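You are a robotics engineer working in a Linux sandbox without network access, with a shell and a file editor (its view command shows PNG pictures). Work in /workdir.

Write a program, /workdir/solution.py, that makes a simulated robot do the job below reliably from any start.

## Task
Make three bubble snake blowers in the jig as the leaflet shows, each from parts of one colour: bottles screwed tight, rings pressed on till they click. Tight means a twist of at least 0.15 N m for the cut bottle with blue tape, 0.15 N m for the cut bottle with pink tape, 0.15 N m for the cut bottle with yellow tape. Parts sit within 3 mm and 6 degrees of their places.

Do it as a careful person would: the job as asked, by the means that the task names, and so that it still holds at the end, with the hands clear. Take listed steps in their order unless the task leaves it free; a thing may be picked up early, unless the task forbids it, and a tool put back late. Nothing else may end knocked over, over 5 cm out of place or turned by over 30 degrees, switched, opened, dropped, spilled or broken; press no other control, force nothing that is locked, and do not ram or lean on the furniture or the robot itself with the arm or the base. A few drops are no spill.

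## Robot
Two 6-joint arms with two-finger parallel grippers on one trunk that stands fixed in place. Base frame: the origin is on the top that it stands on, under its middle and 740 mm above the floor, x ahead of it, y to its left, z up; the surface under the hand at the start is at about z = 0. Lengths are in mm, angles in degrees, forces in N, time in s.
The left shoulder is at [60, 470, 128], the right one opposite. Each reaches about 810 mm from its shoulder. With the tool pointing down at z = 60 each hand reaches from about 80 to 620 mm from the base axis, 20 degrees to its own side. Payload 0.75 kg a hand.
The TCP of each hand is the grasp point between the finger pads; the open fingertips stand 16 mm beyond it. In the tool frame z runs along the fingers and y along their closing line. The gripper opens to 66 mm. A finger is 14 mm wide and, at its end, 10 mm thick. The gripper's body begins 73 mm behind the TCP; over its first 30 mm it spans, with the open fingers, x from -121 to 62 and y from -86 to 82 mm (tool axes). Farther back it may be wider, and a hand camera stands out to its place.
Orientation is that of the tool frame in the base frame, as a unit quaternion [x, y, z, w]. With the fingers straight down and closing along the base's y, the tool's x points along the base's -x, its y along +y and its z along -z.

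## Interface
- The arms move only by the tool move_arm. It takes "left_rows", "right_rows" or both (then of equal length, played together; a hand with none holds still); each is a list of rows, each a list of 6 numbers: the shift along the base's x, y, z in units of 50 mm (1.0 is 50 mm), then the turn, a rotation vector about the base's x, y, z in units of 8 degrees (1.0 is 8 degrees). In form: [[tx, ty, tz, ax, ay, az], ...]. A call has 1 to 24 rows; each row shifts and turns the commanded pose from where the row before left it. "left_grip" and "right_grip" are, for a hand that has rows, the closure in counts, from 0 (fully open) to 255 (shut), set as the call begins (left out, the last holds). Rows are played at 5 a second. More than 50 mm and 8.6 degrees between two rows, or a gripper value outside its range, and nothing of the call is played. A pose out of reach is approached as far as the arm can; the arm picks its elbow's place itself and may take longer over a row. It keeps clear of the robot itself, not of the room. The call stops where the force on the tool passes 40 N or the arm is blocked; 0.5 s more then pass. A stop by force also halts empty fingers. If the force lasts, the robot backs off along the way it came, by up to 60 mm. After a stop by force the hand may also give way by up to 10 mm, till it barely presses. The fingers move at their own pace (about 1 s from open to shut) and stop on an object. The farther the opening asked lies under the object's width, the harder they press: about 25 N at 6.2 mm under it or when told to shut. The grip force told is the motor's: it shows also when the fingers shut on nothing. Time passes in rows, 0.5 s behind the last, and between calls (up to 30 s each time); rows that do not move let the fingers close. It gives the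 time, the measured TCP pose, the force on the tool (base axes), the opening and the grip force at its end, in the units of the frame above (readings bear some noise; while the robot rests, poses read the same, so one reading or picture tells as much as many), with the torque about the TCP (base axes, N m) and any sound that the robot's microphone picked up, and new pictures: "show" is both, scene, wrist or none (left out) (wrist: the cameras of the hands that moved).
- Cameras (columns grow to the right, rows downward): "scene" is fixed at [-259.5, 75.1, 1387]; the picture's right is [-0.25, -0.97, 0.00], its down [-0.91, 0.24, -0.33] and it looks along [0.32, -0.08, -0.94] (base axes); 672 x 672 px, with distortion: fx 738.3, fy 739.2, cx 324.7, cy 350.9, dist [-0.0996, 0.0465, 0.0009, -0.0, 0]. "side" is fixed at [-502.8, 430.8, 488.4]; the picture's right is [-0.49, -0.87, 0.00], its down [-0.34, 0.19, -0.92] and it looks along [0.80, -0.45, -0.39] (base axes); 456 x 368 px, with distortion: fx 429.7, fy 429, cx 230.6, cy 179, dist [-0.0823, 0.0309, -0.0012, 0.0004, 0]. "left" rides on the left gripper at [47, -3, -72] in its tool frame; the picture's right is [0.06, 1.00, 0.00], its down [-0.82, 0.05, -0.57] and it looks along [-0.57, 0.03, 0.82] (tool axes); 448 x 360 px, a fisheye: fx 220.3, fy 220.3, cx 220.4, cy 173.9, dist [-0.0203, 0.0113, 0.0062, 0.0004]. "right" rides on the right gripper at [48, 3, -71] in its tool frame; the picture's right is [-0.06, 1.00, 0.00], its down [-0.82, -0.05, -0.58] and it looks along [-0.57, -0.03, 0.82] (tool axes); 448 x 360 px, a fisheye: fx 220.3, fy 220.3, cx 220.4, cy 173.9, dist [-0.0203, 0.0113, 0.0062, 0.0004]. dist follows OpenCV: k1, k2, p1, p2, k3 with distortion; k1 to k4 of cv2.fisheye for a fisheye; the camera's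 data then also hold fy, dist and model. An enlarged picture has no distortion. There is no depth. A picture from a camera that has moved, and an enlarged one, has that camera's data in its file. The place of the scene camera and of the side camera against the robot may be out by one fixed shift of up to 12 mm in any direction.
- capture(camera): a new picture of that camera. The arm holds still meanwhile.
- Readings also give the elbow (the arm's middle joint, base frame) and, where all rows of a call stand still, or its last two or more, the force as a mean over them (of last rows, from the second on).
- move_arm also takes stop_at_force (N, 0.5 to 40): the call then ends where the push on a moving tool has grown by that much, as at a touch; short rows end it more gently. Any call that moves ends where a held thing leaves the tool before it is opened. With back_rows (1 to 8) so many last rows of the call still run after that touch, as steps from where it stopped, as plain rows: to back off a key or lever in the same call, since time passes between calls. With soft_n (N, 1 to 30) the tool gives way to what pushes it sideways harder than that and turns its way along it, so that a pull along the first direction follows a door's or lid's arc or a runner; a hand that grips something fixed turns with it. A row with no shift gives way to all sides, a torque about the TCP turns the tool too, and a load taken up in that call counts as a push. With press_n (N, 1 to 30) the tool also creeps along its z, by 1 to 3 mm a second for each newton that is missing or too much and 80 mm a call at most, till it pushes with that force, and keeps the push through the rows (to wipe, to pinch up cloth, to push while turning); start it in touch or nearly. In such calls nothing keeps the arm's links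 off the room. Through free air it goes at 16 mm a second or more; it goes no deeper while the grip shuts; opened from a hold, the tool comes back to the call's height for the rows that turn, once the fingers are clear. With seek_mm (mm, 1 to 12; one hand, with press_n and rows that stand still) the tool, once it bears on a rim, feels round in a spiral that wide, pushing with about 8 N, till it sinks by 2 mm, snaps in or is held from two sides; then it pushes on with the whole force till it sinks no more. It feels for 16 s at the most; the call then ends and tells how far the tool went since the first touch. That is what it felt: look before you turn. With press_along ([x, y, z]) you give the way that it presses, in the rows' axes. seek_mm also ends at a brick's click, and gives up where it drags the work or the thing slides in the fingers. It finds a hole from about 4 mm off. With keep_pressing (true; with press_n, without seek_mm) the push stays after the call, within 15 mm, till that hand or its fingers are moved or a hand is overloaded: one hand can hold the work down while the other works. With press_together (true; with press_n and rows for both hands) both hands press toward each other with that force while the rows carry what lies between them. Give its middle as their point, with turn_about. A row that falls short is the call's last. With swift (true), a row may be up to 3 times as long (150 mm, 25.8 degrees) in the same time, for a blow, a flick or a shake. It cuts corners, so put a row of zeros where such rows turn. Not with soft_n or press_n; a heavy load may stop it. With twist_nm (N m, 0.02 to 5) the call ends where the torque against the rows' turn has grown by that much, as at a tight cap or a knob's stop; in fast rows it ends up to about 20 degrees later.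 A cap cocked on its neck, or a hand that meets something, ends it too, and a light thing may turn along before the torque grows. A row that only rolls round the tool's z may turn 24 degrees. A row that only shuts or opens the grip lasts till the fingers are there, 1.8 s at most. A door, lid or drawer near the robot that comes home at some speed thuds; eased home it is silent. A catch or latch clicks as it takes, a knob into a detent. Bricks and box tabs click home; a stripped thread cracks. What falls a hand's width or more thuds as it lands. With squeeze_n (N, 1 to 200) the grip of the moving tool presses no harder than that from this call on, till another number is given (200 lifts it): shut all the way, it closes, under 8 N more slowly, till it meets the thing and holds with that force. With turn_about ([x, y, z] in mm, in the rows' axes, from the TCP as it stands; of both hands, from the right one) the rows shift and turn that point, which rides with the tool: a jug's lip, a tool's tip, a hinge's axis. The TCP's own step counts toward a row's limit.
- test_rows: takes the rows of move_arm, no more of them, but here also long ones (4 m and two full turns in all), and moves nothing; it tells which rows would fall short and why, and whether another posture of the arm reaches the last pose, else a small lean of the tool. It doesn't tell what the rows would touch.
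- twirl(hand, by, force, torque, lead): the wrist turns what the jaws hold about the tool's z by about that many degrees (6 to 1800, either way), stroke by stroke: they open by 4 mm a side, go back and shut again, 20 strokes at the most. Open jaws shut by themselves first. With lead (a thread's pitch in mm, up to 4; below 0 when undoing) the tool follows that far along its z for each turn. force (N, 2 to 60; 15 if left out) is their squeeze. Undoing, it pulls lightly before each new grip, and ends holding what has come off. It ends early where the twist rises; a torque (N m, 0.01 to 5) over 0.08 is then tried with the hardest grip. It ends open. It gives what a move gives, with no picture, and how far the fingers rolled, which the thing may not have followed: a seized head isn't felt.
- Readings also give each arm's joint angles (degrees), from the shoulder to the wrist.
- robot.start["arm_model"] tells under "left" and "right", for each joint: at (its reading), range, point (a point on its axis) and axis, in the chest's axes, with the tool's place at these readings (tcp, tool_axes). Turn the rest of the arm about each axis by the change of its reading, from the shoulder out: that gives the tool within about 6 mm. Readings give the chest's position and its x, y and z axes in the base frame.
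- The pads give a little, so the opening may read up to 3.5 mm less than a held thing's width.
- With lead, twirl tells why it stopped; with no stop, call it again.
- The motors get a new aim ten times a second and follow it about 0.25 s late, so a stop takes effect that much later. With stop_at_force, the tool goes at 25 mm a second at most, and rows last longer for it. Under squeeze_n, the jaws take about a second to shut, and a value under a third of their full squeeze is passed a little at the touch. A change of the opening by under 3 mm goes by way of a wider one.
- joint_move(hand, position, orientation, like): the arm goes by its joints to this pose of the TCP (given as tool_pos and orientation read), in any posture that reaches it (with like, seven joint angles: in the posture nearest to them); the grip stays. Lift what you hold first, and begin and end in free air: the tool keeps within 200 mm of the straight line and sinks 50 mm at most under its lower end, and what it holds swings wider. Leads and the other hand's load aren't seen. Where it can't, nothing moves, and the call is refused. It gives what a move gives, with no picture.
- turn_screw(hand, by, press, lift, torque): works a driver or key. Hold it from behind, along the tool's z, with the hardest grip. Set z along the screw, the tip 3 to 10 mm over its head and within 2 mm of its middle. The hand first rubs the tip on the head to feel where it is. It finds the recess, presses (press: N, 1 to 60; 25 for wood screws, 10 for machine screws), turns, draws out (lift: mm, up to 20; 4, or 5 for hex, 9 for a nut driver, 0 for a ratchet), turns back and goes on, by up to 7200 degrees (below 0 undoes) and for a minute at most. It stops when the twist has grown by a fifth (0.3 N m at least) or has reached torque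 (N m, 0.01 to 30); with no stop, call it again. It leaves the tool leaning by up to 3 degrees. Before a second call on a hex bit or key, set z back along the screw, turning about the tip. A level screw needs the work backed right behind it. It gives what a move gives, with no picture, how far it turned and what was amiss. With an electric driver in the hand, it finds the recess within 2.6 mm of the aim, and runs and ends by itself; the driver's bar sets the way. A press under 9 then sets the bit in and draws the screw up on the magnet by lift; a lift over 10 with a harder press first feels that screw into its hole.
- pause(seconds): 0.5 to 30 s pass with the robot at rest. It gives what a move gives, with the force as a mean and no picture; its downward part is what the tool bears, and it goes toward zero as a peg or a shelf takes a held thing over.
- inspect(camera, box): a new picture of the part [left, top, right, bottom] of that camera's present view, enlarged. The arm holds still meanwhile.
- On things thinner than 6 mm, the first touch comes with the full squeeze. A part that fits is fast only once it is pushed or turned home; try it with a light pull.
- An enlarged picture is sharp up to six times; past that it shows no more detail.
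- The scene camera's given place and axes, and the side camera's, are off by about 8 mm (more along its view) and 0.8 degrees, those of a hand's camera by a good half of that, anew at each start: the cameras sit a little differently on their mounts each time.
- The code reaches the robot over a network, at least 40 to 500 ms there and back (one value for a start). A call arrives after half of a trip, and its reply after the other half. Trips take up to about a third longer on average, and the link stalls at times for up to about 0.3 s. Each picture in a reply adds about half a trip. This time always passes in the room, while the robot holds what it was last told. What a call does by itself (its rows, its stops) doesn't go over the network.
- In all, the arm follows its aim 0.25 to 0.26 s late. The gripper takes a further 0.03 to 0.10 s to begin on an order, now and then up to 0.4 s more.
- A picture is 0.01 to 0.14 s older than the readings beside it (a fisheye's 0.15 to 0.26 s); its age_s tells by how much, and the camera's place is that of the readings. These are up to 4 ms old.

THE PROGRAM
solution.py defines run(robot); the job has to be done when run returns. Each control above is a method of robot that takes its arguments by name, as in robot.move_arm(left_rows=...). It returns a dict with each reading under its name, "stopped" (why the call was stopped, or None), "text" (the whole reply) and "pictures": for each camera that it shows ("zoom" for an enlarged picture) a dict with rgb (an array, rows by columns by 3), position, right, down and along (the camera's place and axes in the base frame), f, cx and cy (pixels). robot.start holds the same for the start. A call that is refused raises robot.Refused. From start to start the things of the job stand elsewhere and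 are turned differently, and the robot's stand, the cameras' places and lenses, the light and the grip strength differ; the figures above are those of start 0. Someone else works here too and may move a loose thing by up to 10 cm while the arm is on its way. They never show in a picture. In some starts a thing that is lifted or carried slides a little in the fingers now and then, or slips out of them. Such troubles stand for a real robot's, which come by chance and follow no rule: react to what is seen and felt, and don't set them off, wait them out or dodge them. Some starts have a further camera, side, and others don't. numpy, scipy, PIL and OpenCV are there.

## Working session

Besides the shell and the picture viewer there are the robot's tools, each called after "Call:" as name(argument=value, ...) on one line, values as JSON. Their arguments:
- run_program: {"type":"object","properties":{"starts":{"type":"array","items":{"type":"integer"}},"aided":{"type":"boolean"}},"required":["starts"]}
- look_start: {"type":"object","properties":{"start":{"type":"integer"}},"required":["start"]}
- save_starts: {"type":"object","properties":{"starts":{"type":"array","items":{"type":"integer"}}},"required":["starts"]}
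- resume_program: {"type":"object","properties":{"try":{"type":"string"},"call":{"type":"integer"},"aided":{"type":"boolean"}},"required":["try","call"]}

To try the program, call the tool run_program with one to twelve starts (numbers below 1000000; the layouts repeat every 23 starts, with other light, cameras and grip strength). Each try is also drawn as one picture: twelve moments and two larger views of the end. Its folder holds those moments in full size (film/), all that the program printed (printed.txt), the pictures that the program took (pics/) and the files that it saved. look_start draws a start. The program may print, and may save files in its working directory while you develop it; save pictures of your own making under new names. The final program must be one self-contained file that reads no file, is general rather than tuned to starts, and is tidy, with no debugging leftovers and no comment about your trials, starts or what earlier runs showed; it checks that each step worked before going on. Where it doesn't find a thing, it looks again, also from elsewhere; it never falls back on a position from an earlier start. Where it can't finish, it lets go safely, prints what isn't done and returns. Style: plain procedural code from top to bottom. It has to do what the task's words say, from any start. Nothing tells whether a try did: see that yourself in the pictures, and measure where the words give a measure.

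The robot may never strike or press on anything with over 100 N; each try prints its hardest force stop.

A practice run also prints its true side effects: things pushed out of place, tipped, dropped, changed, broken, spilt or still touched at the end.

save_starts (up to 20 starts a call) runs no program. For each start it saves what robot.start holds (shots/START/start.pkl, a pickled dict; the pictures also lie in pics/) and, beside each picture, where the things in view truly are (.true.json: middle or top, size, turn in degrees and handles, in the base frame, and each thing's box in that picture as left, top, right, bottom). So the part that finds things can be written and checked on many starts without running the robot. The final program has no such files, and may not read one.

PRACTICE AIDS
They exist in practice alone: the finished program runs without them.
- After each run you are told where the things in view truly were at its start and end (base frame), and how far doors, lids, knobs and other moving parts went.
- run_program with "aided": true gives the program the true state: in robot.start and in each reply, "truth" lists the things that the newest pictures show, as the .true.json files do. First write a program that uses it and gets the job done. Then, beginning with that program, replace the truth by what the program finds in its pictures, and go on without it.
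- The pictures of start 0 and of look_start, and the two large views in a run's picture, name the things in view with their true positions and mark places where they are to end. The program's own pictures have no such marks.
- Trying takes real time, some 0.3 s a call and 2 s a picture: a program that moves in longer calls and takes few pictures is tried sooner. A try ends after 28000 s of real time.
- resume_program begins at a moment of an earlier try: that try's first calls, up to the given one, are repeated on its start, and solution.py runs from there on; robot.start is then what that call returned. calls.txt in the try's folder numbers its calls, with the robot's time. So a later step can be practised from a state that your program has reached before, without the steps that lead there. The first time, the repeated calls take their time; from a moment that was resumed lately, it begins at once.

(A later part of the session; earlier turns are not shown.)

```bash
cd /workdir && ls . dev runs tmp && wc -l dev/*.py
```

```text
.:
dev
mont.py
pics
runs
shots
solution.py
start0
tmp

dev:
__pycache__
base.py
cal1.py
det.py
exp.py
shapefit.py
shapefit2.py
shapefit3.py
vis.py

runs:
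002_start0
004_start0
005_start0
006_start0
007_start0
008_start0
008_start12
008_start8

tmp:
a.png
cal0.pkl
cal12.pkl
cal8.pkl
o0
o12
o8
   55 dev/base.py
   25 dev/cal1.py
   76 dev/det.py
   23 dev/exp.py
   68 dev/shapefit.py
   23 dev/shapefit2.py
   31 dev/shapefit3.py
  156 dev/vis.py
  457 total
```

```bash
cd /workdir && cat dev/base.py dev/exp.py dev/vis.py dev/det.py
```

```text
import numpy as np, cv2, pickle, json, time
from scipy.spatial.transform import Rotation as Rot
rad=np.radians
def rot(v): return Rot.from_rotvec(v,degrees=True).as_matrix()
def rotvec(R): return Rot.from_matrix(R).as_rotvec(degrees=True)
def pose(R=np.eye(3),p=(0,0,0)):
    T=np.eye(4); T[:3,:3]=R; T[:3,3]=p; return T
inv=np.linalg.inv
def apply(T,P): return np.asarray(P,float)@T[:3,:3].T+T[:3,3]
DOWN=np.diag([-1.,1,-1])
def tool(p,heading=0,tilt=0): return pose(rot([0,0,heading])@rot([0,-tilt,0])@DOWN,p)
def readpose(r,h): return pose(Rot.from_quat(r[h+'_orientation']).as_matrix(),r[h+'_tool_pos'])
SIDE={'left':1,'right':-1}
L1,L2,L3,OFF=305.94,300.,200.,11.31
def fk(h,q):
    s=SIDE[h]
    R=rot([0,0,-s*q[0]]); p=np.array([60,470*s,128.])
    R=R@rot([0,q[1],0]); p=p+R@[60,0,300]
    R=R@rot([0,q[2],0]); p=p+R@[0,0,L2]
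    R=R@rot([0,0,-s*q[3]])@rot([0,q[4],0])@rot([0,0,-s*q[5]])
    return pose(R,p+R[:,2]*L3)
def ik(h,T):
    s=SIDE[h]
    w=T[:3,3]-T[:3,2]*L3-[60,470*s,128.]
    head=np.degrees(np.arctan2(w[1],w[0])); r=np.hypot(w[0],w[1]); d=np.hypot(r,w[2])
    c=(d*d-L1*L1-L2*L2)/(2*L1*L2)
    if abs(c)>1: return None
    e=np.arccos(c)
    sh=np.degrees(np.arctan2(r,w[2])-np.arctan2(L2*np.sin(e),L1+L2*c))-OFF
    el=np.degrees(e)+OFF
    M=(rot([0,0,head])@rot([0,sh+el,0])).T@T[:3,:3]
    a=np.arctan2(M[1,2],M[0,2]); b=np.arccos(np.clip(M[2,2],-1,1)); c=np.arctan2(M[2,1],-M[2,0])
    return np.array([-s*head,sh,el,-s*np.degrees(a),np.degrees(b),-s*np.degrees(c)])
def joints(r,h): return np.array(r[h+'_joint angles'])[[0,1,3,4,5,6]]
def camera(c):
    d=dict(c); d['T']=pose(Rot.from_matrix(np.array([c['right'],c['down'],c['along']],float).T).as_matrix(),c['position']); return d
def project(c,P,T=None):
    X=apply(inv(c['T'] if T is None else T),P)
    x,y,z=X[...,0],X[...,1],X[...,2]
    m=c.get('model'); k=c.get('dist')
    if m=='fisheye':
        r=np.hypot(x,y)+1e-9; t=np.arctan2(r,z); t2=t*t
        g=t*(1+t2*(k[0]+t2*(k[1]+t2*(k[2]+t2*k[3]))))/r; u,v=x*g,y*g
    else:
        u,v=x/z,y/z
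        if m=='radial':
            r2=u*u+v*v; g=1+r2*(k[0]+r2*(k[1]+r2*k[4]))
            u,v=u*g+2*k[2]*u*v+k[3]*(r2+2*u*u), v*g+k[2]*(r2+2*v*v)+2*k[3]*u*v
    return np.stack([c['f']*u+c['cx'],c.get('fy',c['f'])*v+c['cy']],-1)
def load(path):
    c=camera(json.load(open(path+'.json'))); c['rgb']=cv2.imread(path+'.png')[...,::-1].copy(); return c
def rows_to(A,B,step=45.,turn=8.,nmin=1):
    d=B[:3,3]-A[:3,3]; w=rotvec(B[:3,:3]@A[:3,:3].T)
    n=int(max(nmin,np.ceil(np.linalg.norm(d)/step),np.ceil(np.linalg.norm(w)/turn)))
    return [list(d/50/n)+list(w/8/n)]*n
from base import *
np.set_printoptions(precision=1,suppress=True,linewidth=220)
S={}
def init(robot):
    S['robot']=robot; S['r']=robot.start; S['log']=[]
    S['cmd']={h:readpose(robot.start,h) for h in SIDE}
def go(h,T,step=45,turn=8,nmin=1,pad=0,tag='',quiet=False,**k):
    rows=rows_to(S['cmd'][h],T,step,turn,nmin)+[[0]*6]*pad
    while rows:
        kk={h+'_rows':rows[:24]}; rows=rows[24:]
        if 'grip' in k: kk[h+'_grip']=k.pop('grip')
        r=S['robot'].move_arm(**kk,**k)
    S['cmd'][h]=T.copy(); S['r']=r
    M=readpose(r,h); qc=ik(h,T)
    S['log'].append((tag,h,T.copy(),{a:b for a,b in r.items() if a!='pictures'}))
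    if not quiet: print(tag,h,'t%.1f'%r['t'],'cmd',T[:3,3],'err',M[:3,3]-T[:3,3],rotvec(M[:3,:3]@T[:3,:3].T),'dq',None if qc is None else np.round(ik(h,M)-qc,2).tolist(),'F',r[h+'_contact_force'],r['stopped'] or '')
    return r
def rel(h,d=(0,0,0),w=(0,0,0),**k):
    T=S['cmd'][h].copy(); T[:3,3]+=d; T[:3,:3]=rot(w)@T[:3,:3]; return go(h,T,**k)
def zoom(h,P,half):
    c=camera(S['r']['pictures'][h]); u,v=project(c,np.array(P,float))
    return S['robot'].inspect(camera=h,box=[int(u-half),int(v-half),int(u+half),int(v+half)])
def done(): pickle.dump(S['log'],open('log.pkl','wb'))
from base import *
from scipy.spatial import ConvexHull
def unit(v): 
    v=np.asarray(v,float); return v/(np.linalg.norm(v,axis=-1,keepdims=True)+1e-12)
def tube(z0,z1,r0,r1=None,bore=0.,sides=0,x=0.,colour=None):
    s=dict(z0=z0,z1=z1,r0=r0,r1=r0 if r1 is None else r1,bore=bore,sides=sides,at=np.array([x,0,0.]),colour=colour)
    if sides:
        a=(np.arange(sides)+.5)*2*np.pi/sides; U=np.c_[np.cos(a),np.sin(a),0*a]/np.cos(np.pi/sides)
        s.update(block(U*r0+[x,0,z0],U*s['r1']+[x,0,z1],colour))
        if bore: s['hole']=block(U*bore+[x,0,z0],U*bore+[x,0,z1],colour)
    elif s['r1']!=r0: s['planes']=tube(z0,z1,r0,r1,sides=32,x=x)['planes']
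    return s
def block(A,B,colour=None):
    A,B=np.array(A,float),np.array(B,float)
    return dict(A=A,B=B,planes=np.unique(ConvexHull(np.vstack([A,B])).equations.round(6),axis=0),colour=colour,z0=A[0,2],z1=B[0,2])
def quad(x0,x1,y0,y1,z): return [[x0,y0,z],[x1,y0,z],[x1,y1,z],[x0,y1,z]]
def cross_block(planes,O,D,grow):
    den=D@planes[:,:3].T; den[np.abs(den)<1e-9]=1e-9
    t=(grow-planes[:,3]-planes[:,:3]@O)/den
    return np.where(den<0,t,-np.inf).max(1),np.where(den>0,t,np.inf).min(1)
def cross_round(s,r,O,D,grow):
    o=O-s['at']; a=D[:,0]**2+D[:,1]**2+1e-9; b=(D[:,:2]@o[:2])/a
    q=b*b-(o[:2]@o[:2]-(r+grow)**2)/a; w=np.where(q>0,np.sqrt(np.abs(q)),-1e6)
    dz=np.where(np.abs(D[:,2])<1e-9,1e-9,D[:,2]); t0,t1=(s['z0']-grow-o[2])/dz,(s['z1']+grow-o[2])/dz
    return np.maximum(-b-w,np.minimum(t0,t1)),np.minimum(-b+w,np.maximum(t0,t1))
def first_hit(shape,eye,P,grow=0.):
    """For the rays from eye through P: where they first meet the shape (1 is at P), and which solid."""
    D=P-eye; hits=[]
    for s in shape:
        if 'planes' in s:
            a,b=cross_block(s['planes'],eye,D,grow)
            if 'hole' in s: c,d=cross_block(s['hole']['planes'],eye,D,abs(grow)+.01)
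        else:
            a,b=cross_round(s,min(s['r0'],s['r1']),eye,D,grow)
            if s['bore']: c,d=cross_round(s,s['bore'],eye,D,abs(grow)+.01)
        if s.get('bore'): a=np.where((c<=a)&(a<d),d,a)
        hits.append(np.where((a<b)&(b>0),a,np.inf))
    hits=np.array(hits); t=hits.min(0)
    return t,np.where(np.isinf(t),-1,hits.argmin(0))
def circle(at,z,r,step):
    a=np.linspace(0,2*np.pi,int(2*np.pi*r/step)+4,endpoint=False)
    return np.c_[r*np.cos(a),r*np.sin(a),z+0*a]+at,np.c_[-np.sin(a),np.cos(a),0*a]
def lines(A,B,step):
    n=(np.linalg.norm(B-A,axis=1)/step).astype(int); i=np.repeat(np.arange(len(A)),n)
    t=(np.arange(len(i))-np.repeat(np.cumsum(n)-n,n)+1)/(n[i]+1)
    return A[i]+t[:,None]*(B-A)[i],unit(B-A)[i]
def all_edges(shape,eye,step):
    out=[]
    for s in shape:
        if 'A' in s:
            for b in [s]+([s['hole']] if 'hole' in s else []):
                out+=[lines(V,np.roll(V,1,0),step) for V in (b['A'],b['B'])]
            out.append(lines(s['A'],s['B'],step)); continue
        out+=[circle(s['at'],s['z0'],s['r0'],step),circle(s['at'],s['z1'],s['r1'],step)]
        if s['bore']: out+=[circle(s['at'],z,s['bore'],step) for z in (s['z0'],s['z1'])]
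        e=eye-s['at']; slope=(s['r1']-s['r0'])/(s['z1']-s['z0'])
        c=(s['r0']+slope*(e[2]-s['z0']))/(np.hypot(e[0],e[1])+1e-9)
        if abs(c)<1:
            a=np.arctan2(e[1],e[0])+np.array([-1,1])*np.arccos(c); U=np.c_[np.cos(a),np.sin(a),0*a]
            out.append(lines(U*s['r0']+s['at']+[0,0,s['z0']],U*s['r1']+s['at']+[0,0,s['z1']],step))
    return np.vstack([o[0] for o in out]),np.vstack([o[1] for o in out])
def visible_edges(shape,eye,step):
    """Edge points, their normals across the view, the colours on both sides, and which side is a top face."""
    P,D=all_edges(shape,eye,step)
    dist=np.linalg.norm(P-eye,axis=1)
    keep=(first_hit(shape,eye,P,-.3)[0]-1)*dist>-2.5
    P,D,dist=P[keep],D[keep],dist[keep]
    N=unit(np.cross(D,P-eye)); depth,colours,top=[],[],[]
    names=np.array([s['colour'] for s in shape]+['']); tops=np.array([s['z1'] for s in shape]+[1e9])
    for Q in (P+.6*N,P-.6*N):
        t,i=first_hit(shape,eye,Q); t=np.minimum(t,9)
        depth.append((t-1)*dist); colours.append(names[i]); top.append((np.abs(eye[2]+t*(Q[:,2]-eye[2])-tops[i])<.02)&(np.abs(depth[-1])<4))
    keep=(np.maximum(*depth)>-1.5)
    flat=(colours[0]==colours[1])&(top[0]==top[1])&(np.abs(D[:,2])<.5)&(np.abs(depth[0]-depth[1])<3)
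    keep&=~flat&((colours[0]!='')|(colours[1]!=''))
    return P[keep],N[keep],np.stack(colours,1)[keep],(top[0]*1.-top[1])[keep]
HUES={'blue':(200,14),'pink':(-23,17),'yellow':(49,11),'orange':(16,9),'wood':(33,11)}
def likeness(c,colour):
    if colour not in c:
        rgb=cv2.GaussianBlur(c['rgb'].astype(np.float32)/255,(0,0),.6)
        h,s,v=cv2.split(cv2.cvtColor(rgb,cv2.COLOR_RGB2HSV))
        if colour=='black': c[colour]=np.clip(.45-v,0,1)*2; return c[colour]
        hue,wide=HUES[colour]
        c[colour]=(s*v/(v+.06)*np.exp(-(((h-hue+180)%360-180)/wide)**4/2)).astype(np.float32)
    return c[colour]
def sample(img,uv):
    uv=np.asarray(uv,np.float32); s=uv.shape[:-1]; uv=uv.reshape(len(uv),-1,2)
    return cv2.remap(img,uv[...,0],uv[...,1],cv2.INTER_LINEAR,borderMode=cv2.BORDER_REPLICATE).reshape(s+img.shape[2:])
def nudge(T,d,mid):
    """Shift T by d[:3] and turn it by d[3:] (degrees, base axes) about the point mid."""
    R=rot(d[3:]); return pose(R@T[:3,:3],R@(T[:3,3]-mid)+mid+d[:3])
def responses(c,uv,n,s,colours,top):
    h=s[1]-s[0]; blur=round(min(2.,max(.6,.6*h)),1)
    if blur not in c: c[blur]=cv2.GaussianBlur(c['rgb'].astype(np.float32),(0,0),blur)
    G=uv[:,None]+n[:,None]*s[None,:,None]; o=n[:,None]*max(.7,.7*h)
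    a,b=sample(c[blur],G+o),sample(c[blur],G-o)
    d=a-b; lum=d.mean(-1)
    E=np.sqrt(lum**2+2*((d-lum[...,None])**2).sum(-1))/np.sqrt((a+b).mean(-1)/2+20)
    l,r=np.roll(E,1,1),np.roll(E,-1,1); peak=(E>=l)&(E>r); peak[:,[0,-1]]=False
    at=s+h*np.clip((l-r)/(2*(l+r-2*E)-1e-9),-.5,.5)
    E=E**2/(E**2+1.)*peak
    border=(colours[:,0]!=colours[:,1])&np.isin(colours,list(HUES)+['black']).any(1)
    gate=np.where(border[:,None],0,np.where(top[:,None]*lum>0,1,np.where(top[:,None]==0,.3,.12)))
    o=n[:,None]*max(1.8,1.3*h)
    for colour in set(colours.ravel())-{'','white'}:
        a,b=(sample(likeness(c,colour),G+k*o) for k in (1,-1))
        A,B=(colours==colour).T[:,:,None]
        gate=np.where(A&B,gate*.6*np.clip(np.minimum(a,b)/.15,0,1),np.maximum(gate,(A^B)*np.clip((A*2-1)*(a-b)/(np.maximum(a,b)+.12)*1.7,.02,1)))
    return E*gate,at,border
def bounds(shape):
    V=np.vstack([np.vstack([s['A'],s['B']]) if 'A' in s else [s['at']+[-s['r0'],-s['r0'],s['z0']],s['at']+[s['r0'],s['r0'],s['z1']]] for s in shape])
    return (V.min(0)+V.max(0))/2,np.ptp(V,axis=0).max()/2
def fit(c,shape,T0,spread,reach=6.,start=None,hide=None,fine=.5):
    """Fit the shape's edges to the picture. spread: prior about T0. reach in mm."""
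    mid0,size=bounds(shape); eye=c['T'][:3,3]
    T=T0 if start is None else start
    prior=inv(spread if np.ndim(spread)==2 else np.diag(np.square(spread)))
    scale=c['f']/np.linalg.norm(apply(T,mid0)-eye)
    sig=reach*scale/2; levels=[]; seen=None
    while sig>fine*1.3: levels.append(sig); sig/=1.6
    for sig in levels+[fine,fine]:
        e=apply(inv(T),eye)
        if seen is None or np.linalg.norm(e-seen)>.03*np.linalg.norm(e):
            edges=visible_edges(shape,e,np.clip(2.5/scale,size/50,size/8)); seen=e
        X=apply(T,edges[0]); uv=project(c,X)
        H,W=c['rgb'].shape[:2]
        ok=(uv>2).all(1)&(uv<[W-3,H-3]).all(1)&((X-eye)@c['T'][:3,2]>10)
        if hide and ok.any(): ok[ok]=~hide(X[ok],uv[ok])
        if ok.sum()<12: return T,dict(score=0,n=0)
        X,uv,N,colours,top=X[ok],uv[ok],edges[1][ok]@T[:3,:3].T,edges[2][ok],edges[3][ok]
        G=np.stack([project(c,X+.05*e)-uv for e in np.eye(3)],-1)/.05
        tang=unit(np.einsum('nij,nj->ni',G,np.cross(N,unit(X-eye))))
        n=tang[:,::-1]*[1,-1]; n*=np.sign(np.einsum('ni,nij,nj->n',n,G,N))[:,None]
        mid=apply(T,mid0); g=np.einsum('ni,nij->nj',n,G)
        J=np.c_[g,np.cross(X-mid,g)*np.pi/180]
        s=np.arange(-12,13)*max(.5,sig/4)
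        E,at,border=responses(c,uv,n,s,colours,top)
        off=np.r_[mid-apply(T0,mid0),rotvec(T[:3,:3]@T0[:3,:3].T)]
        d=np.zeros(6)
        for _ in range(6):
            e=at-(J@d)[:,None]
            Wt=E*np.exp(-e**2/(2*(1.5*sig)**2)); tot=Wt.sum(1)
            w=tot/(tot+.25); m=(Wt*at).sum(1)/(tot+1e-9)
            A=J.T*w/(sig**2*6)
            d=np.linalg.solve(A@J+prior,A@m-prior@off)
        T=nudge(T,d,mid)
    return T,dict(score=float(np.minimum(tot,1)[border].mean()) if border.any() else 0,n=len(uv),uv=uv+n*(J@d)[:,None],w=w,res=m-J@d,cov=inv(A@J+prior),X=edges[0][ok],g=g,J=J,nrm=n,info=A@J)
def draw(c,infos,box=None,k=1):
    im=c['rgb']; x0=y0=0
    if box is not None: x0,y0,x1,y1=box; im=im[y0:y1,x0:x1]
    im=cv2.resize(im,None,fx=k,fy=k,interpolation=cv2.INTER_CUBIC)
    for i in infos:
        if not i.get('n'): continue
        for p,w in zip((i['uv']-[x0,y0]+.5)*k-.5,i['w']):
            cv2.circle(im,(int(p[0]*4),int(p[1]*4)),3,(0,255,0) if w>.25 else (255,0,0),-1,cv2.LINE_AA,2)
    return im
from vis import *
def shape_of(kind,c):
    if kind=='mouthpiece': return [tube(0,1.4,11.2,colour=c),tube(1.4,5.9,11.2,8.6,colour=c),tube(5.9,20,8.6,colour=c),tube(20,29.7,19,sides=6,colour=c),tube(29.7,43.8,17.7,bore=15.2,colour=c)]
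    if kind=='valve': return [tube(0,1.5,13,colour='orange'),tube(1.5,24.7,7.45,colour='orange')]
    if kind=='hood': return [tube(0,22,27.5,26.2,colour=c)]
    if kind=='ring': return [tube(0,11,29.5,bore=27,colour=c),tube(11,13.8,29.5,bore=22,colour=c)]
    if kind=='bottle': return [tube(58,76.8,24,bore=23.4,colour=c)]
JIG=[block(quad(-155,155,-41.8,41.8,0),quad(-155,155,-41.8,41.8,12),'wood')]+[t for x in (-105,0,105) for t in (tube(12,32.6,25.1,bore=12.8,sides=6,x=x,colour='white'),tube(32.6,41.2,25.1,bore=19.85,sides=6,x=x,colour='white'))]
def fingers(width,whole=False):
    out=[]
    for s in (1,-1):
        w=width/2
        levels=[(16,5.2,0,.1),(-22,13.4,1,14.4)]+([(-53,28,2,27),(-73,28,2,30)] if whole else [])
        Q=[quad(3.3-x,3.3+x,s*(w+a),s*(w+b),z) for z,x,a,b in levels]
        out+=[block(a,b,'black') for a,b in zip(Q[1:],Q[:-1])]
    return out
def rays(c,uv):
    x,y=(uv[...,0]-c['cx'])/c['f'],(uv[...,1]-c['cy'])/c.get('fy',c['f'])
    D=np.stack([x,y,1+0*x],-1); k=c.get('dist')
    if c.get('model')=='fisheye':
        t=np.linspace(0,1.5,100); r=np.hypot(x,y)+1e-9
        a=np.interp(r,t*(1+t*t*(k[0]+t*t*(k[1]+t*t*(k[2]+t*t*k[3])))),t)
        D=np.stack([x/r*np.sin(a),y/r*np.sin(a),np.cos(a)],-1)
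    elif c.get('model')=='radial':
        D[...,:2]=cv2.undistortPoints(D[...,:2].reshape(-1,1,2).copy(),np.eye(3),np.array(k,float)).reshape(x.shape+(2,))
    return D@c['T'][:3,:3].T
def grid(x0,y0,x1,y1,step=1): return np.stack(np.meshgrid(np.arange(x0,x1,step),np.arange(y0,y1,step)),-1).astype(float)
def silhouette(c,shape,T,uv,grow=0.):
    eye=apply(inv(T),c['T'][:3,3])
    return np.isfinite(first_hit(shape,eye,eye+rays(c,uv.reshape(-1,2))@T[:3,:3]*100,grow)[0]).reshape(uv.shape[:-1])
def blind(c,tool,width):
    H,W=c['rgb'].shape[:2]; uv=grid(1,1,W+1,H+1,3)
    m=silhouette(c,fingers(width,True),tool,uv,1.2)
    if c.get('model')=='fisheye': m|=np.hypot(uv[...,0]-c['cx'],uv[...,1]-c['cy'])>1.02*c['f']
    return cv2.resize(m.astype(np.float32),None,fx=3,fy=3)[:H,:W]>.3
LIMIT={'blue':.3,'pink':.2,'yellow':.3,'orange':.35}
def overlap(c,shape,T,colour,slide=0):
    mid,size=bounds(shape); X=apply(T,mid); u,v=project(c,X)
    r=int(np.abs(project(c,X+1.5*size*np.vstack([np.eye(3),-np.eye(3)]))-[u,v]).max()+4); st=1+r//30
    if r>400: return 0,np.zeros(2),0
    uv=grid(-r,-r,r+1,r+1,st)+np.round([u,v]); sil=silhouette(c,shape,T,uv).astype(np.float32)
    near=cv2.dilate(sil,np.ones((7,7))); k=int(slide/st)
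    big=grid(-r-k*st,-r-k*st,r+k*st+1,r+k*st+1,st)+np.round([u,v])
    H,W=c['rgb'].shape[:2]
    seen=(sample(c['blind'].astype(np.float32),big)<.5)&(big>=0).all(-1)&(big<[W,H]).all(-1)
    m=(np.clip(sample(likeness(c,colour),big)/LIMIT[colour]*2-1.5,0,1)*seen).astype(np.float32)
    both,around,shown=(cv2.matchTemplate(a,b,cv2.TM_CCORR) for a,b in ((m,sil),(m,near),(seen.astype(np.float32),sil)))
    iou=both/(np.maximum(shown,.6*sil.sum())+around-both+1)
    j,i=np.unravel_index(iou.argmax(),iou.shape)
    return float(iou[j,i]),np.array([i-k,j-k])*st,float(shown[j,i]/(sil.sum()+1e-6))
def on_ray(c,uv,z):
    D=rays(c,np.asarray(uv,float)[None])[0]; eye=c['T'][:3,3]
    return eye+D*(z-eye[2])/min(D[2],-1e-3)
def detect(c,colour,slack=1.):
    m=((likeness(c,colour)>LIMIT[colour])&~c['blind']).astype(np.uint8)
    n,lab,stats,cen=cv2.connectedComponentsWithStats(cv2.morphologyEx(m,cv2.MORPH_CLOSE,np.ones((3,3))))
    hide=lambda X,uv: sample(c['blind'].astype(np.float32),uv)>.3
    found=[]
    for k in range(1,n):
        p=on_ray(c,cen[k],20); scale=c['f']/np.linalg.norm(p-c['T'][:3,3])
        if not(-100<p[0]<700 and abs(p[1])<750) or stats[k,4]<max(25,150*scale**2) or scale<.35: continue
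        tries=[]
        for kind in (['valve'] if colour=='orange' else ['mouthpiece','hood','ring','bottle']):
            shape=shape_of(kind,colour); mid,size=bounds(shape)
            T=pose(p=on_ray(c,cen[k],mid[2])-mid)
            iou,shift,_=overlap(c,shape,T,colour,stats[k,2:4].max()/2)
            if iou>.3: tries.append((iou,kind,shape,pose(p=on_ray(c,cen[k]+shift,mid[2])-mid)))
        best=None
        for iou,kind,shape,T0 in tries:
            if iou<max(t[0] for t in tries)-.2: continue
            for yaw in ((0,30) if kind=='mouthpiece' else (0,)):
                T,info=fit(c,shape,T0@pose(rot([0,0,yaw])),np.array([25,25,12,3,3,20.]),5,hide=hide)
                iou,_,shown=overlap(c,shape,T,colour)
                if best is None or iou+info['score']>best['iou']+best['score']: best=dict(kind=kind,colour=colour,T=T,iou=iou,shown=shown,score=info['score'],info=info)
        if best and best['iou']>.45: found.append(best)
    return found
```

```bash
cd /workdir && cat dev/cal1.py solution.py mont.py; ls runs/008_start0 runs/008_start0/pics | head -80; cat shots/0/pics/000_scene.true.json | head -c 3000
```

```text
import sys; sys.path.insert(0,'/workdir/dev')
from det import *
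np.set_printoptions(precision=2,suppress=True,linewidth=200)
s=int(sys.argv[1]); log=pickle.load(open(f'/workdir/runs/008_start{s}/log.pkl','rb'))
th=json.load(open(f'/workdir/shots/{s}/pics/000_scene.true.json'))['things']
out=[]; t0=time.time()
for h in SIDE:
    offs=[]
    for r in log:
        c=camera(r['pictures'][h]); T0=readpose(r,h)
        T,i=fit(c,fingers(r[h+'_gripper_width']),T0,np.array([5,5,5,.3,.3,.3]),10,hide=lambda X,uv: apply(inv(T0),X)[:,2]<-17)
        offs.append(np.r_[(inv(T0)@c['T'])[:3,3],(inv(T)@c['T'])[:3,3],i['score']])
        c['blind']=blind(c,T,r[h+'_gripper_width'])
        ds=[d for col in LIMIT for d in detect(c,col)]
        for d in ds:
            cand=[t for t in th if (d['kind'] in t['name'] and (d['colour'] in t['name'] or d['kind']=='valve'))]
            t=min(cand,key=lambda t:np.linalg.norm(d['T'][:2,3]-t['centre'][:2])); d['truth']=t; d['err']=np.linalg.norm(d['T'][:2,3]-t['centre'][:2])
        out.append(dict(h=h,r={k:v for k,v in r.items() if k!='pictures'},c={k:c[k] for k in r['pictures'][h]}|{'T':c['T'],'blind':c['blind']},tool=T,ds=ds))
    print(h,np.median(offs,0),np.std(offs,0))
pickle.dump(out,open(f'/workdir/tmp/cal{s}.pkl','wb')); print(time.time()-t0)
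ds=[d for o in out for d in o['ds']]
for k in ('mouthpiece','valve','bottle','hood','ring'):
    for good in (True,False):
        v=np.array([[d['iou'],d['score']] for d in ds if d['kind']==k and (d['err']<70)==good])
        if len(v): print(k,good,len(v),np.percentile(v[:,0],[0,10,50,100]),np.percentile(v[:,1],[0,10,50,100]))
import sys; sys.path.insert(0,'/workdir/dev')
from exp import *
def run(robot):
    init(robot); rng=np.random.default_rng(1); t0=time.time()
    log=[robot.start]
    for k in range(14):
        path={}
        for h,s in SIDE.items():
            while True:
                p=np.array([rng.uniform(180,400),s*rng.uniform(170,380),rng.uniform(175,230)])
                head=np.degrees(np.arctan2(p[1]-470*s,p[0]-60))+rng.uniform(-100,100)
                T=tool(p,head,rng.uniform(-15,35)); q=ik(h,T)
                if q is not None and q[2]>35 and q[4]<120 and abs(q[5])<160 and abs(q[3])<60 and (T[1,3]-121*T[1,0])*s>70: break
            path[h]=T
        n=max(len(rows_to(S['cmd'][h],path[h])) for h in SIDE)
        q0={h:ik(h,S['cmd'][h]) for h in SIDE}; q1={h:ik(h,path[h]) for h in SIDE}
        n=int(n*1.3)+1; rows={h:[] for h in SIDE}
        for h in SIDE:
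            if q0[h] is None: q0[h]=joints(robot.start,h)
            A=S['cmd'][h]
            for i in range(1,n+1):
                B=fk(h,q0[h]+(q1[h]-q0[h])*i/n); rows[h]+=rows_to(A,B,50,8.6); A=B
            S['cmd'][h]=A
        m=max(len(v) for v in rows.values())+2
        for h in SIDE: rows[h]+=[[0]*6]*(m-len(rows[h]))
        for i in range(0,m,24):
            r=robot.move_arm(left_rows=rows['left'][i:i+24],right_rows=rows['right'][i:i+24],show='wrist' if i+24>=m else 'none')
        if r['stopped']: print(r['stopped'])
        log.append(r)
    pickle.dump(log,open('log.pkl','wb')); print('real',time.time()-t0,'sim',r['t'],time.strftime('%X'))
import sys, numpy as np
from PIL import Image, ImageDraw
def mont(files, out, cols=2, scale=1.0, label=True):
    ims=[Image.open(f).convert('RGB') for f in files]
    ims=[i.resize((int(i.width*scale),int(i.height*scale)),Image.LANCZOS) for i in ims]
    w=max(i.width for i in ims); h=max(i.height for i in ims)
    rows=(len(ims)+cols-1)//cols
    M=Image.new('RGB',(w*cols,h*rows))
    for k,i in enumerate(ims):
        if label: ImageDraw.Draw(i).text((3,3),'/'.join(files[k].split('/')[-3:]),fill=(255,255,0))
        M.paste(i,((k%cols)*w,(k//cols)*h))
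    M.save(out)
if __name__=='__main__':
    mont(sys.argv[4:],sys.argv[1],int(sys.argv[2]),float(sys.argv[3]))
runs/008_start0:
calls.txt
film
film.png
log.pkl
pics
printed.txt
solution.py

runs/008_start0/pics:
000_left.json
000_left.png
000_right.json
000_right.png
000_scene.json
000_scene.png
000_side.json
000_side.png
001_left.json
001_left.png
001_right.json
001_right.png
002_left.json
002_left.png
002_right.json
002_right.png
004_left.json
004_left.png
004_right.json
004_right.png
005_left.json
005_left.png
005_right.json
005_right.png
007_left.json
007_left.png
007_right.json
007_right.png
010_left.json
010_left.png
010_right.json
010_right.png
011_left.json
011_left.png
011_right.json
011_right.png
012_left.json
012_left.png
012_right.json
012_right.png
014_left.json
014_left.png
014_right.json
014_right.png
015_left.json
015_left.png
015_right.json
015_right.png
019_left.json
019_left.png
019_right.json
019_right.png
020_left.json
020_left.png
020_right.json
020_right.png
021_left.json
021_left.png
021_right.json
021_right.png
023_left.json
023_left.png
023_right.json
023_right.png
{"time_s": 0.0, "things": [{"name": "blue mouthpiece", "centre": [224.0, 190.0, 22.0], "size": [38.0, 44.0, 44.0], "yaw": -105.0, "tilt": 0, "foot_top_z": [0.0, 44.0], "box": [190, 367, 210, 391]}, {"name": "one-way valve", "centre": [369.0, -151.0, 13.0], "size": [26.0, 26.0, 26.0], "yaw": 167.0, "tilt": 0, "foot_top_z": [0.0, 26.0], "box": [345, 269, 358, 282]}, {"name": "blue terry hood", "centre": [492.0, -384.0, 11.0], "size": [56.0, 56.0, 22.0], "yaw": -91.0, "tilt": 0, "foot_top_z": [0.0, 23.0], "box": [427, 185, 454, 213]}, {"name": "pink mouthpiece", "centre": [267.0, 257.0, 22.0], "size": [38.0, 44.0, 44.0], "yaw": -156.0, "tilt": 0, "foot_top_z": [0.0, 44.0], "box": [150,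 355, 173, 379]}, {"name": "one-way valve", "centre": [148.0, -60.0, 13.0], "size": [26.0, 26.0, 26.0], "yaw": 31.0, "tilt": 0, "foot_top_z": [0.0, 26.0], "box": [330, 380, 343, 394]}, {"name": "pink terry hood", "centre": [233.0, -104.0, 11.0], "size": [56.0, 56.0, 22.0], "yaw": -154.0, "tilt": 0, "foot_top_z": [0.0, 23.0], "box": [333, 327, 361, 356]}, {"name": "yellow mouthpiece", "centre": [92.0, 251.0, 22.0], "size": [38.0, 44.0, 44.0], "yaw": -29.0, "tilt": 0, "foot_top_z": [0.0, 44.0], "box": [171, 442, 194, 465]}, {"name": "one-way valve", "centre": [264.0, 114.0, 13.0], "size": [26.0, 26.0, 26.0], "yaw": -115.0, "tilt": 0, "foot_top_z": [0.0, 26.0], "box": [229, 347, 242, 361]}, {"name": "yellow terry hood", "centre": [269.0, -562.0, 11.0], "size": [56.0, 56.0, 22.0], "yaw": 32.0, "tilt": 0, "foot_top_z": [0.0, 23.0], "box": [542, 257, 571, 286]}, {"name": "cut bottle with blue tape", "centre": [488.0, 256.0, 58.0], "size": [48.0, 48.0, 116.0], "yaw": 62.0, "tilt": 0, "foot_top_z": [0.0, 116.0], "box": [120, 235, 153, 279]}, {"name": "blue clamp ring", "centre": [217.0, -196.0, 7.0], "size": [59.0, 59.0, 14.0], "yaw": -90.0, "tilt": 0, "foot_top_z": [0.0, 14.0], "box": [378, 322, 409, 353]}, {"name": "cut bottle with pink tape", "centre": [397.0, 62.0, 58.0], "size": [48.0, 48.0, 116.0], "yaw": 50.0, "tilt": 0, "foot_top_z": [0.0, 116.0], "box": [228, 253, 256, 295]}, {"name": "pink clamp ring", "centre": [184.0, -377.0, 7.0], "size": [59.0, 59.0, 14.0], "yaw": 130.0, "tilt": 0, "foot_top_z": [0.0, 14.0], "box": [470, 315, 501, 346]}, {"name": "cut bottle with yellow tape", "centre": [398.0, 143.0, 72.0], "size": [48.0, 48.0, 116.0], "yaw": -126.0, "tilt": 0, "foot_top_z": [14.0, 130.0], "box": [184, 259, 215, 301]}, {"name": "yellow clamp ring", "centre": [420.0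, -247.0, 7.0], "size": [59.0, 59.0, 14.0], "yaw": 65.0, "tilt": 0, "foot_top_z": [0.0, 14.0], "box": [374, 232, 403, 257]}, {"name": "peg board", "centre": [384.0, 220.0, 17.0], "size": [250.0, 70.0, 34.0], "yaw": -98.0, "tilt": 0, "foot_top_z": [0.0, 34.0], "box": [109, 289, 235, 336]}]}
```

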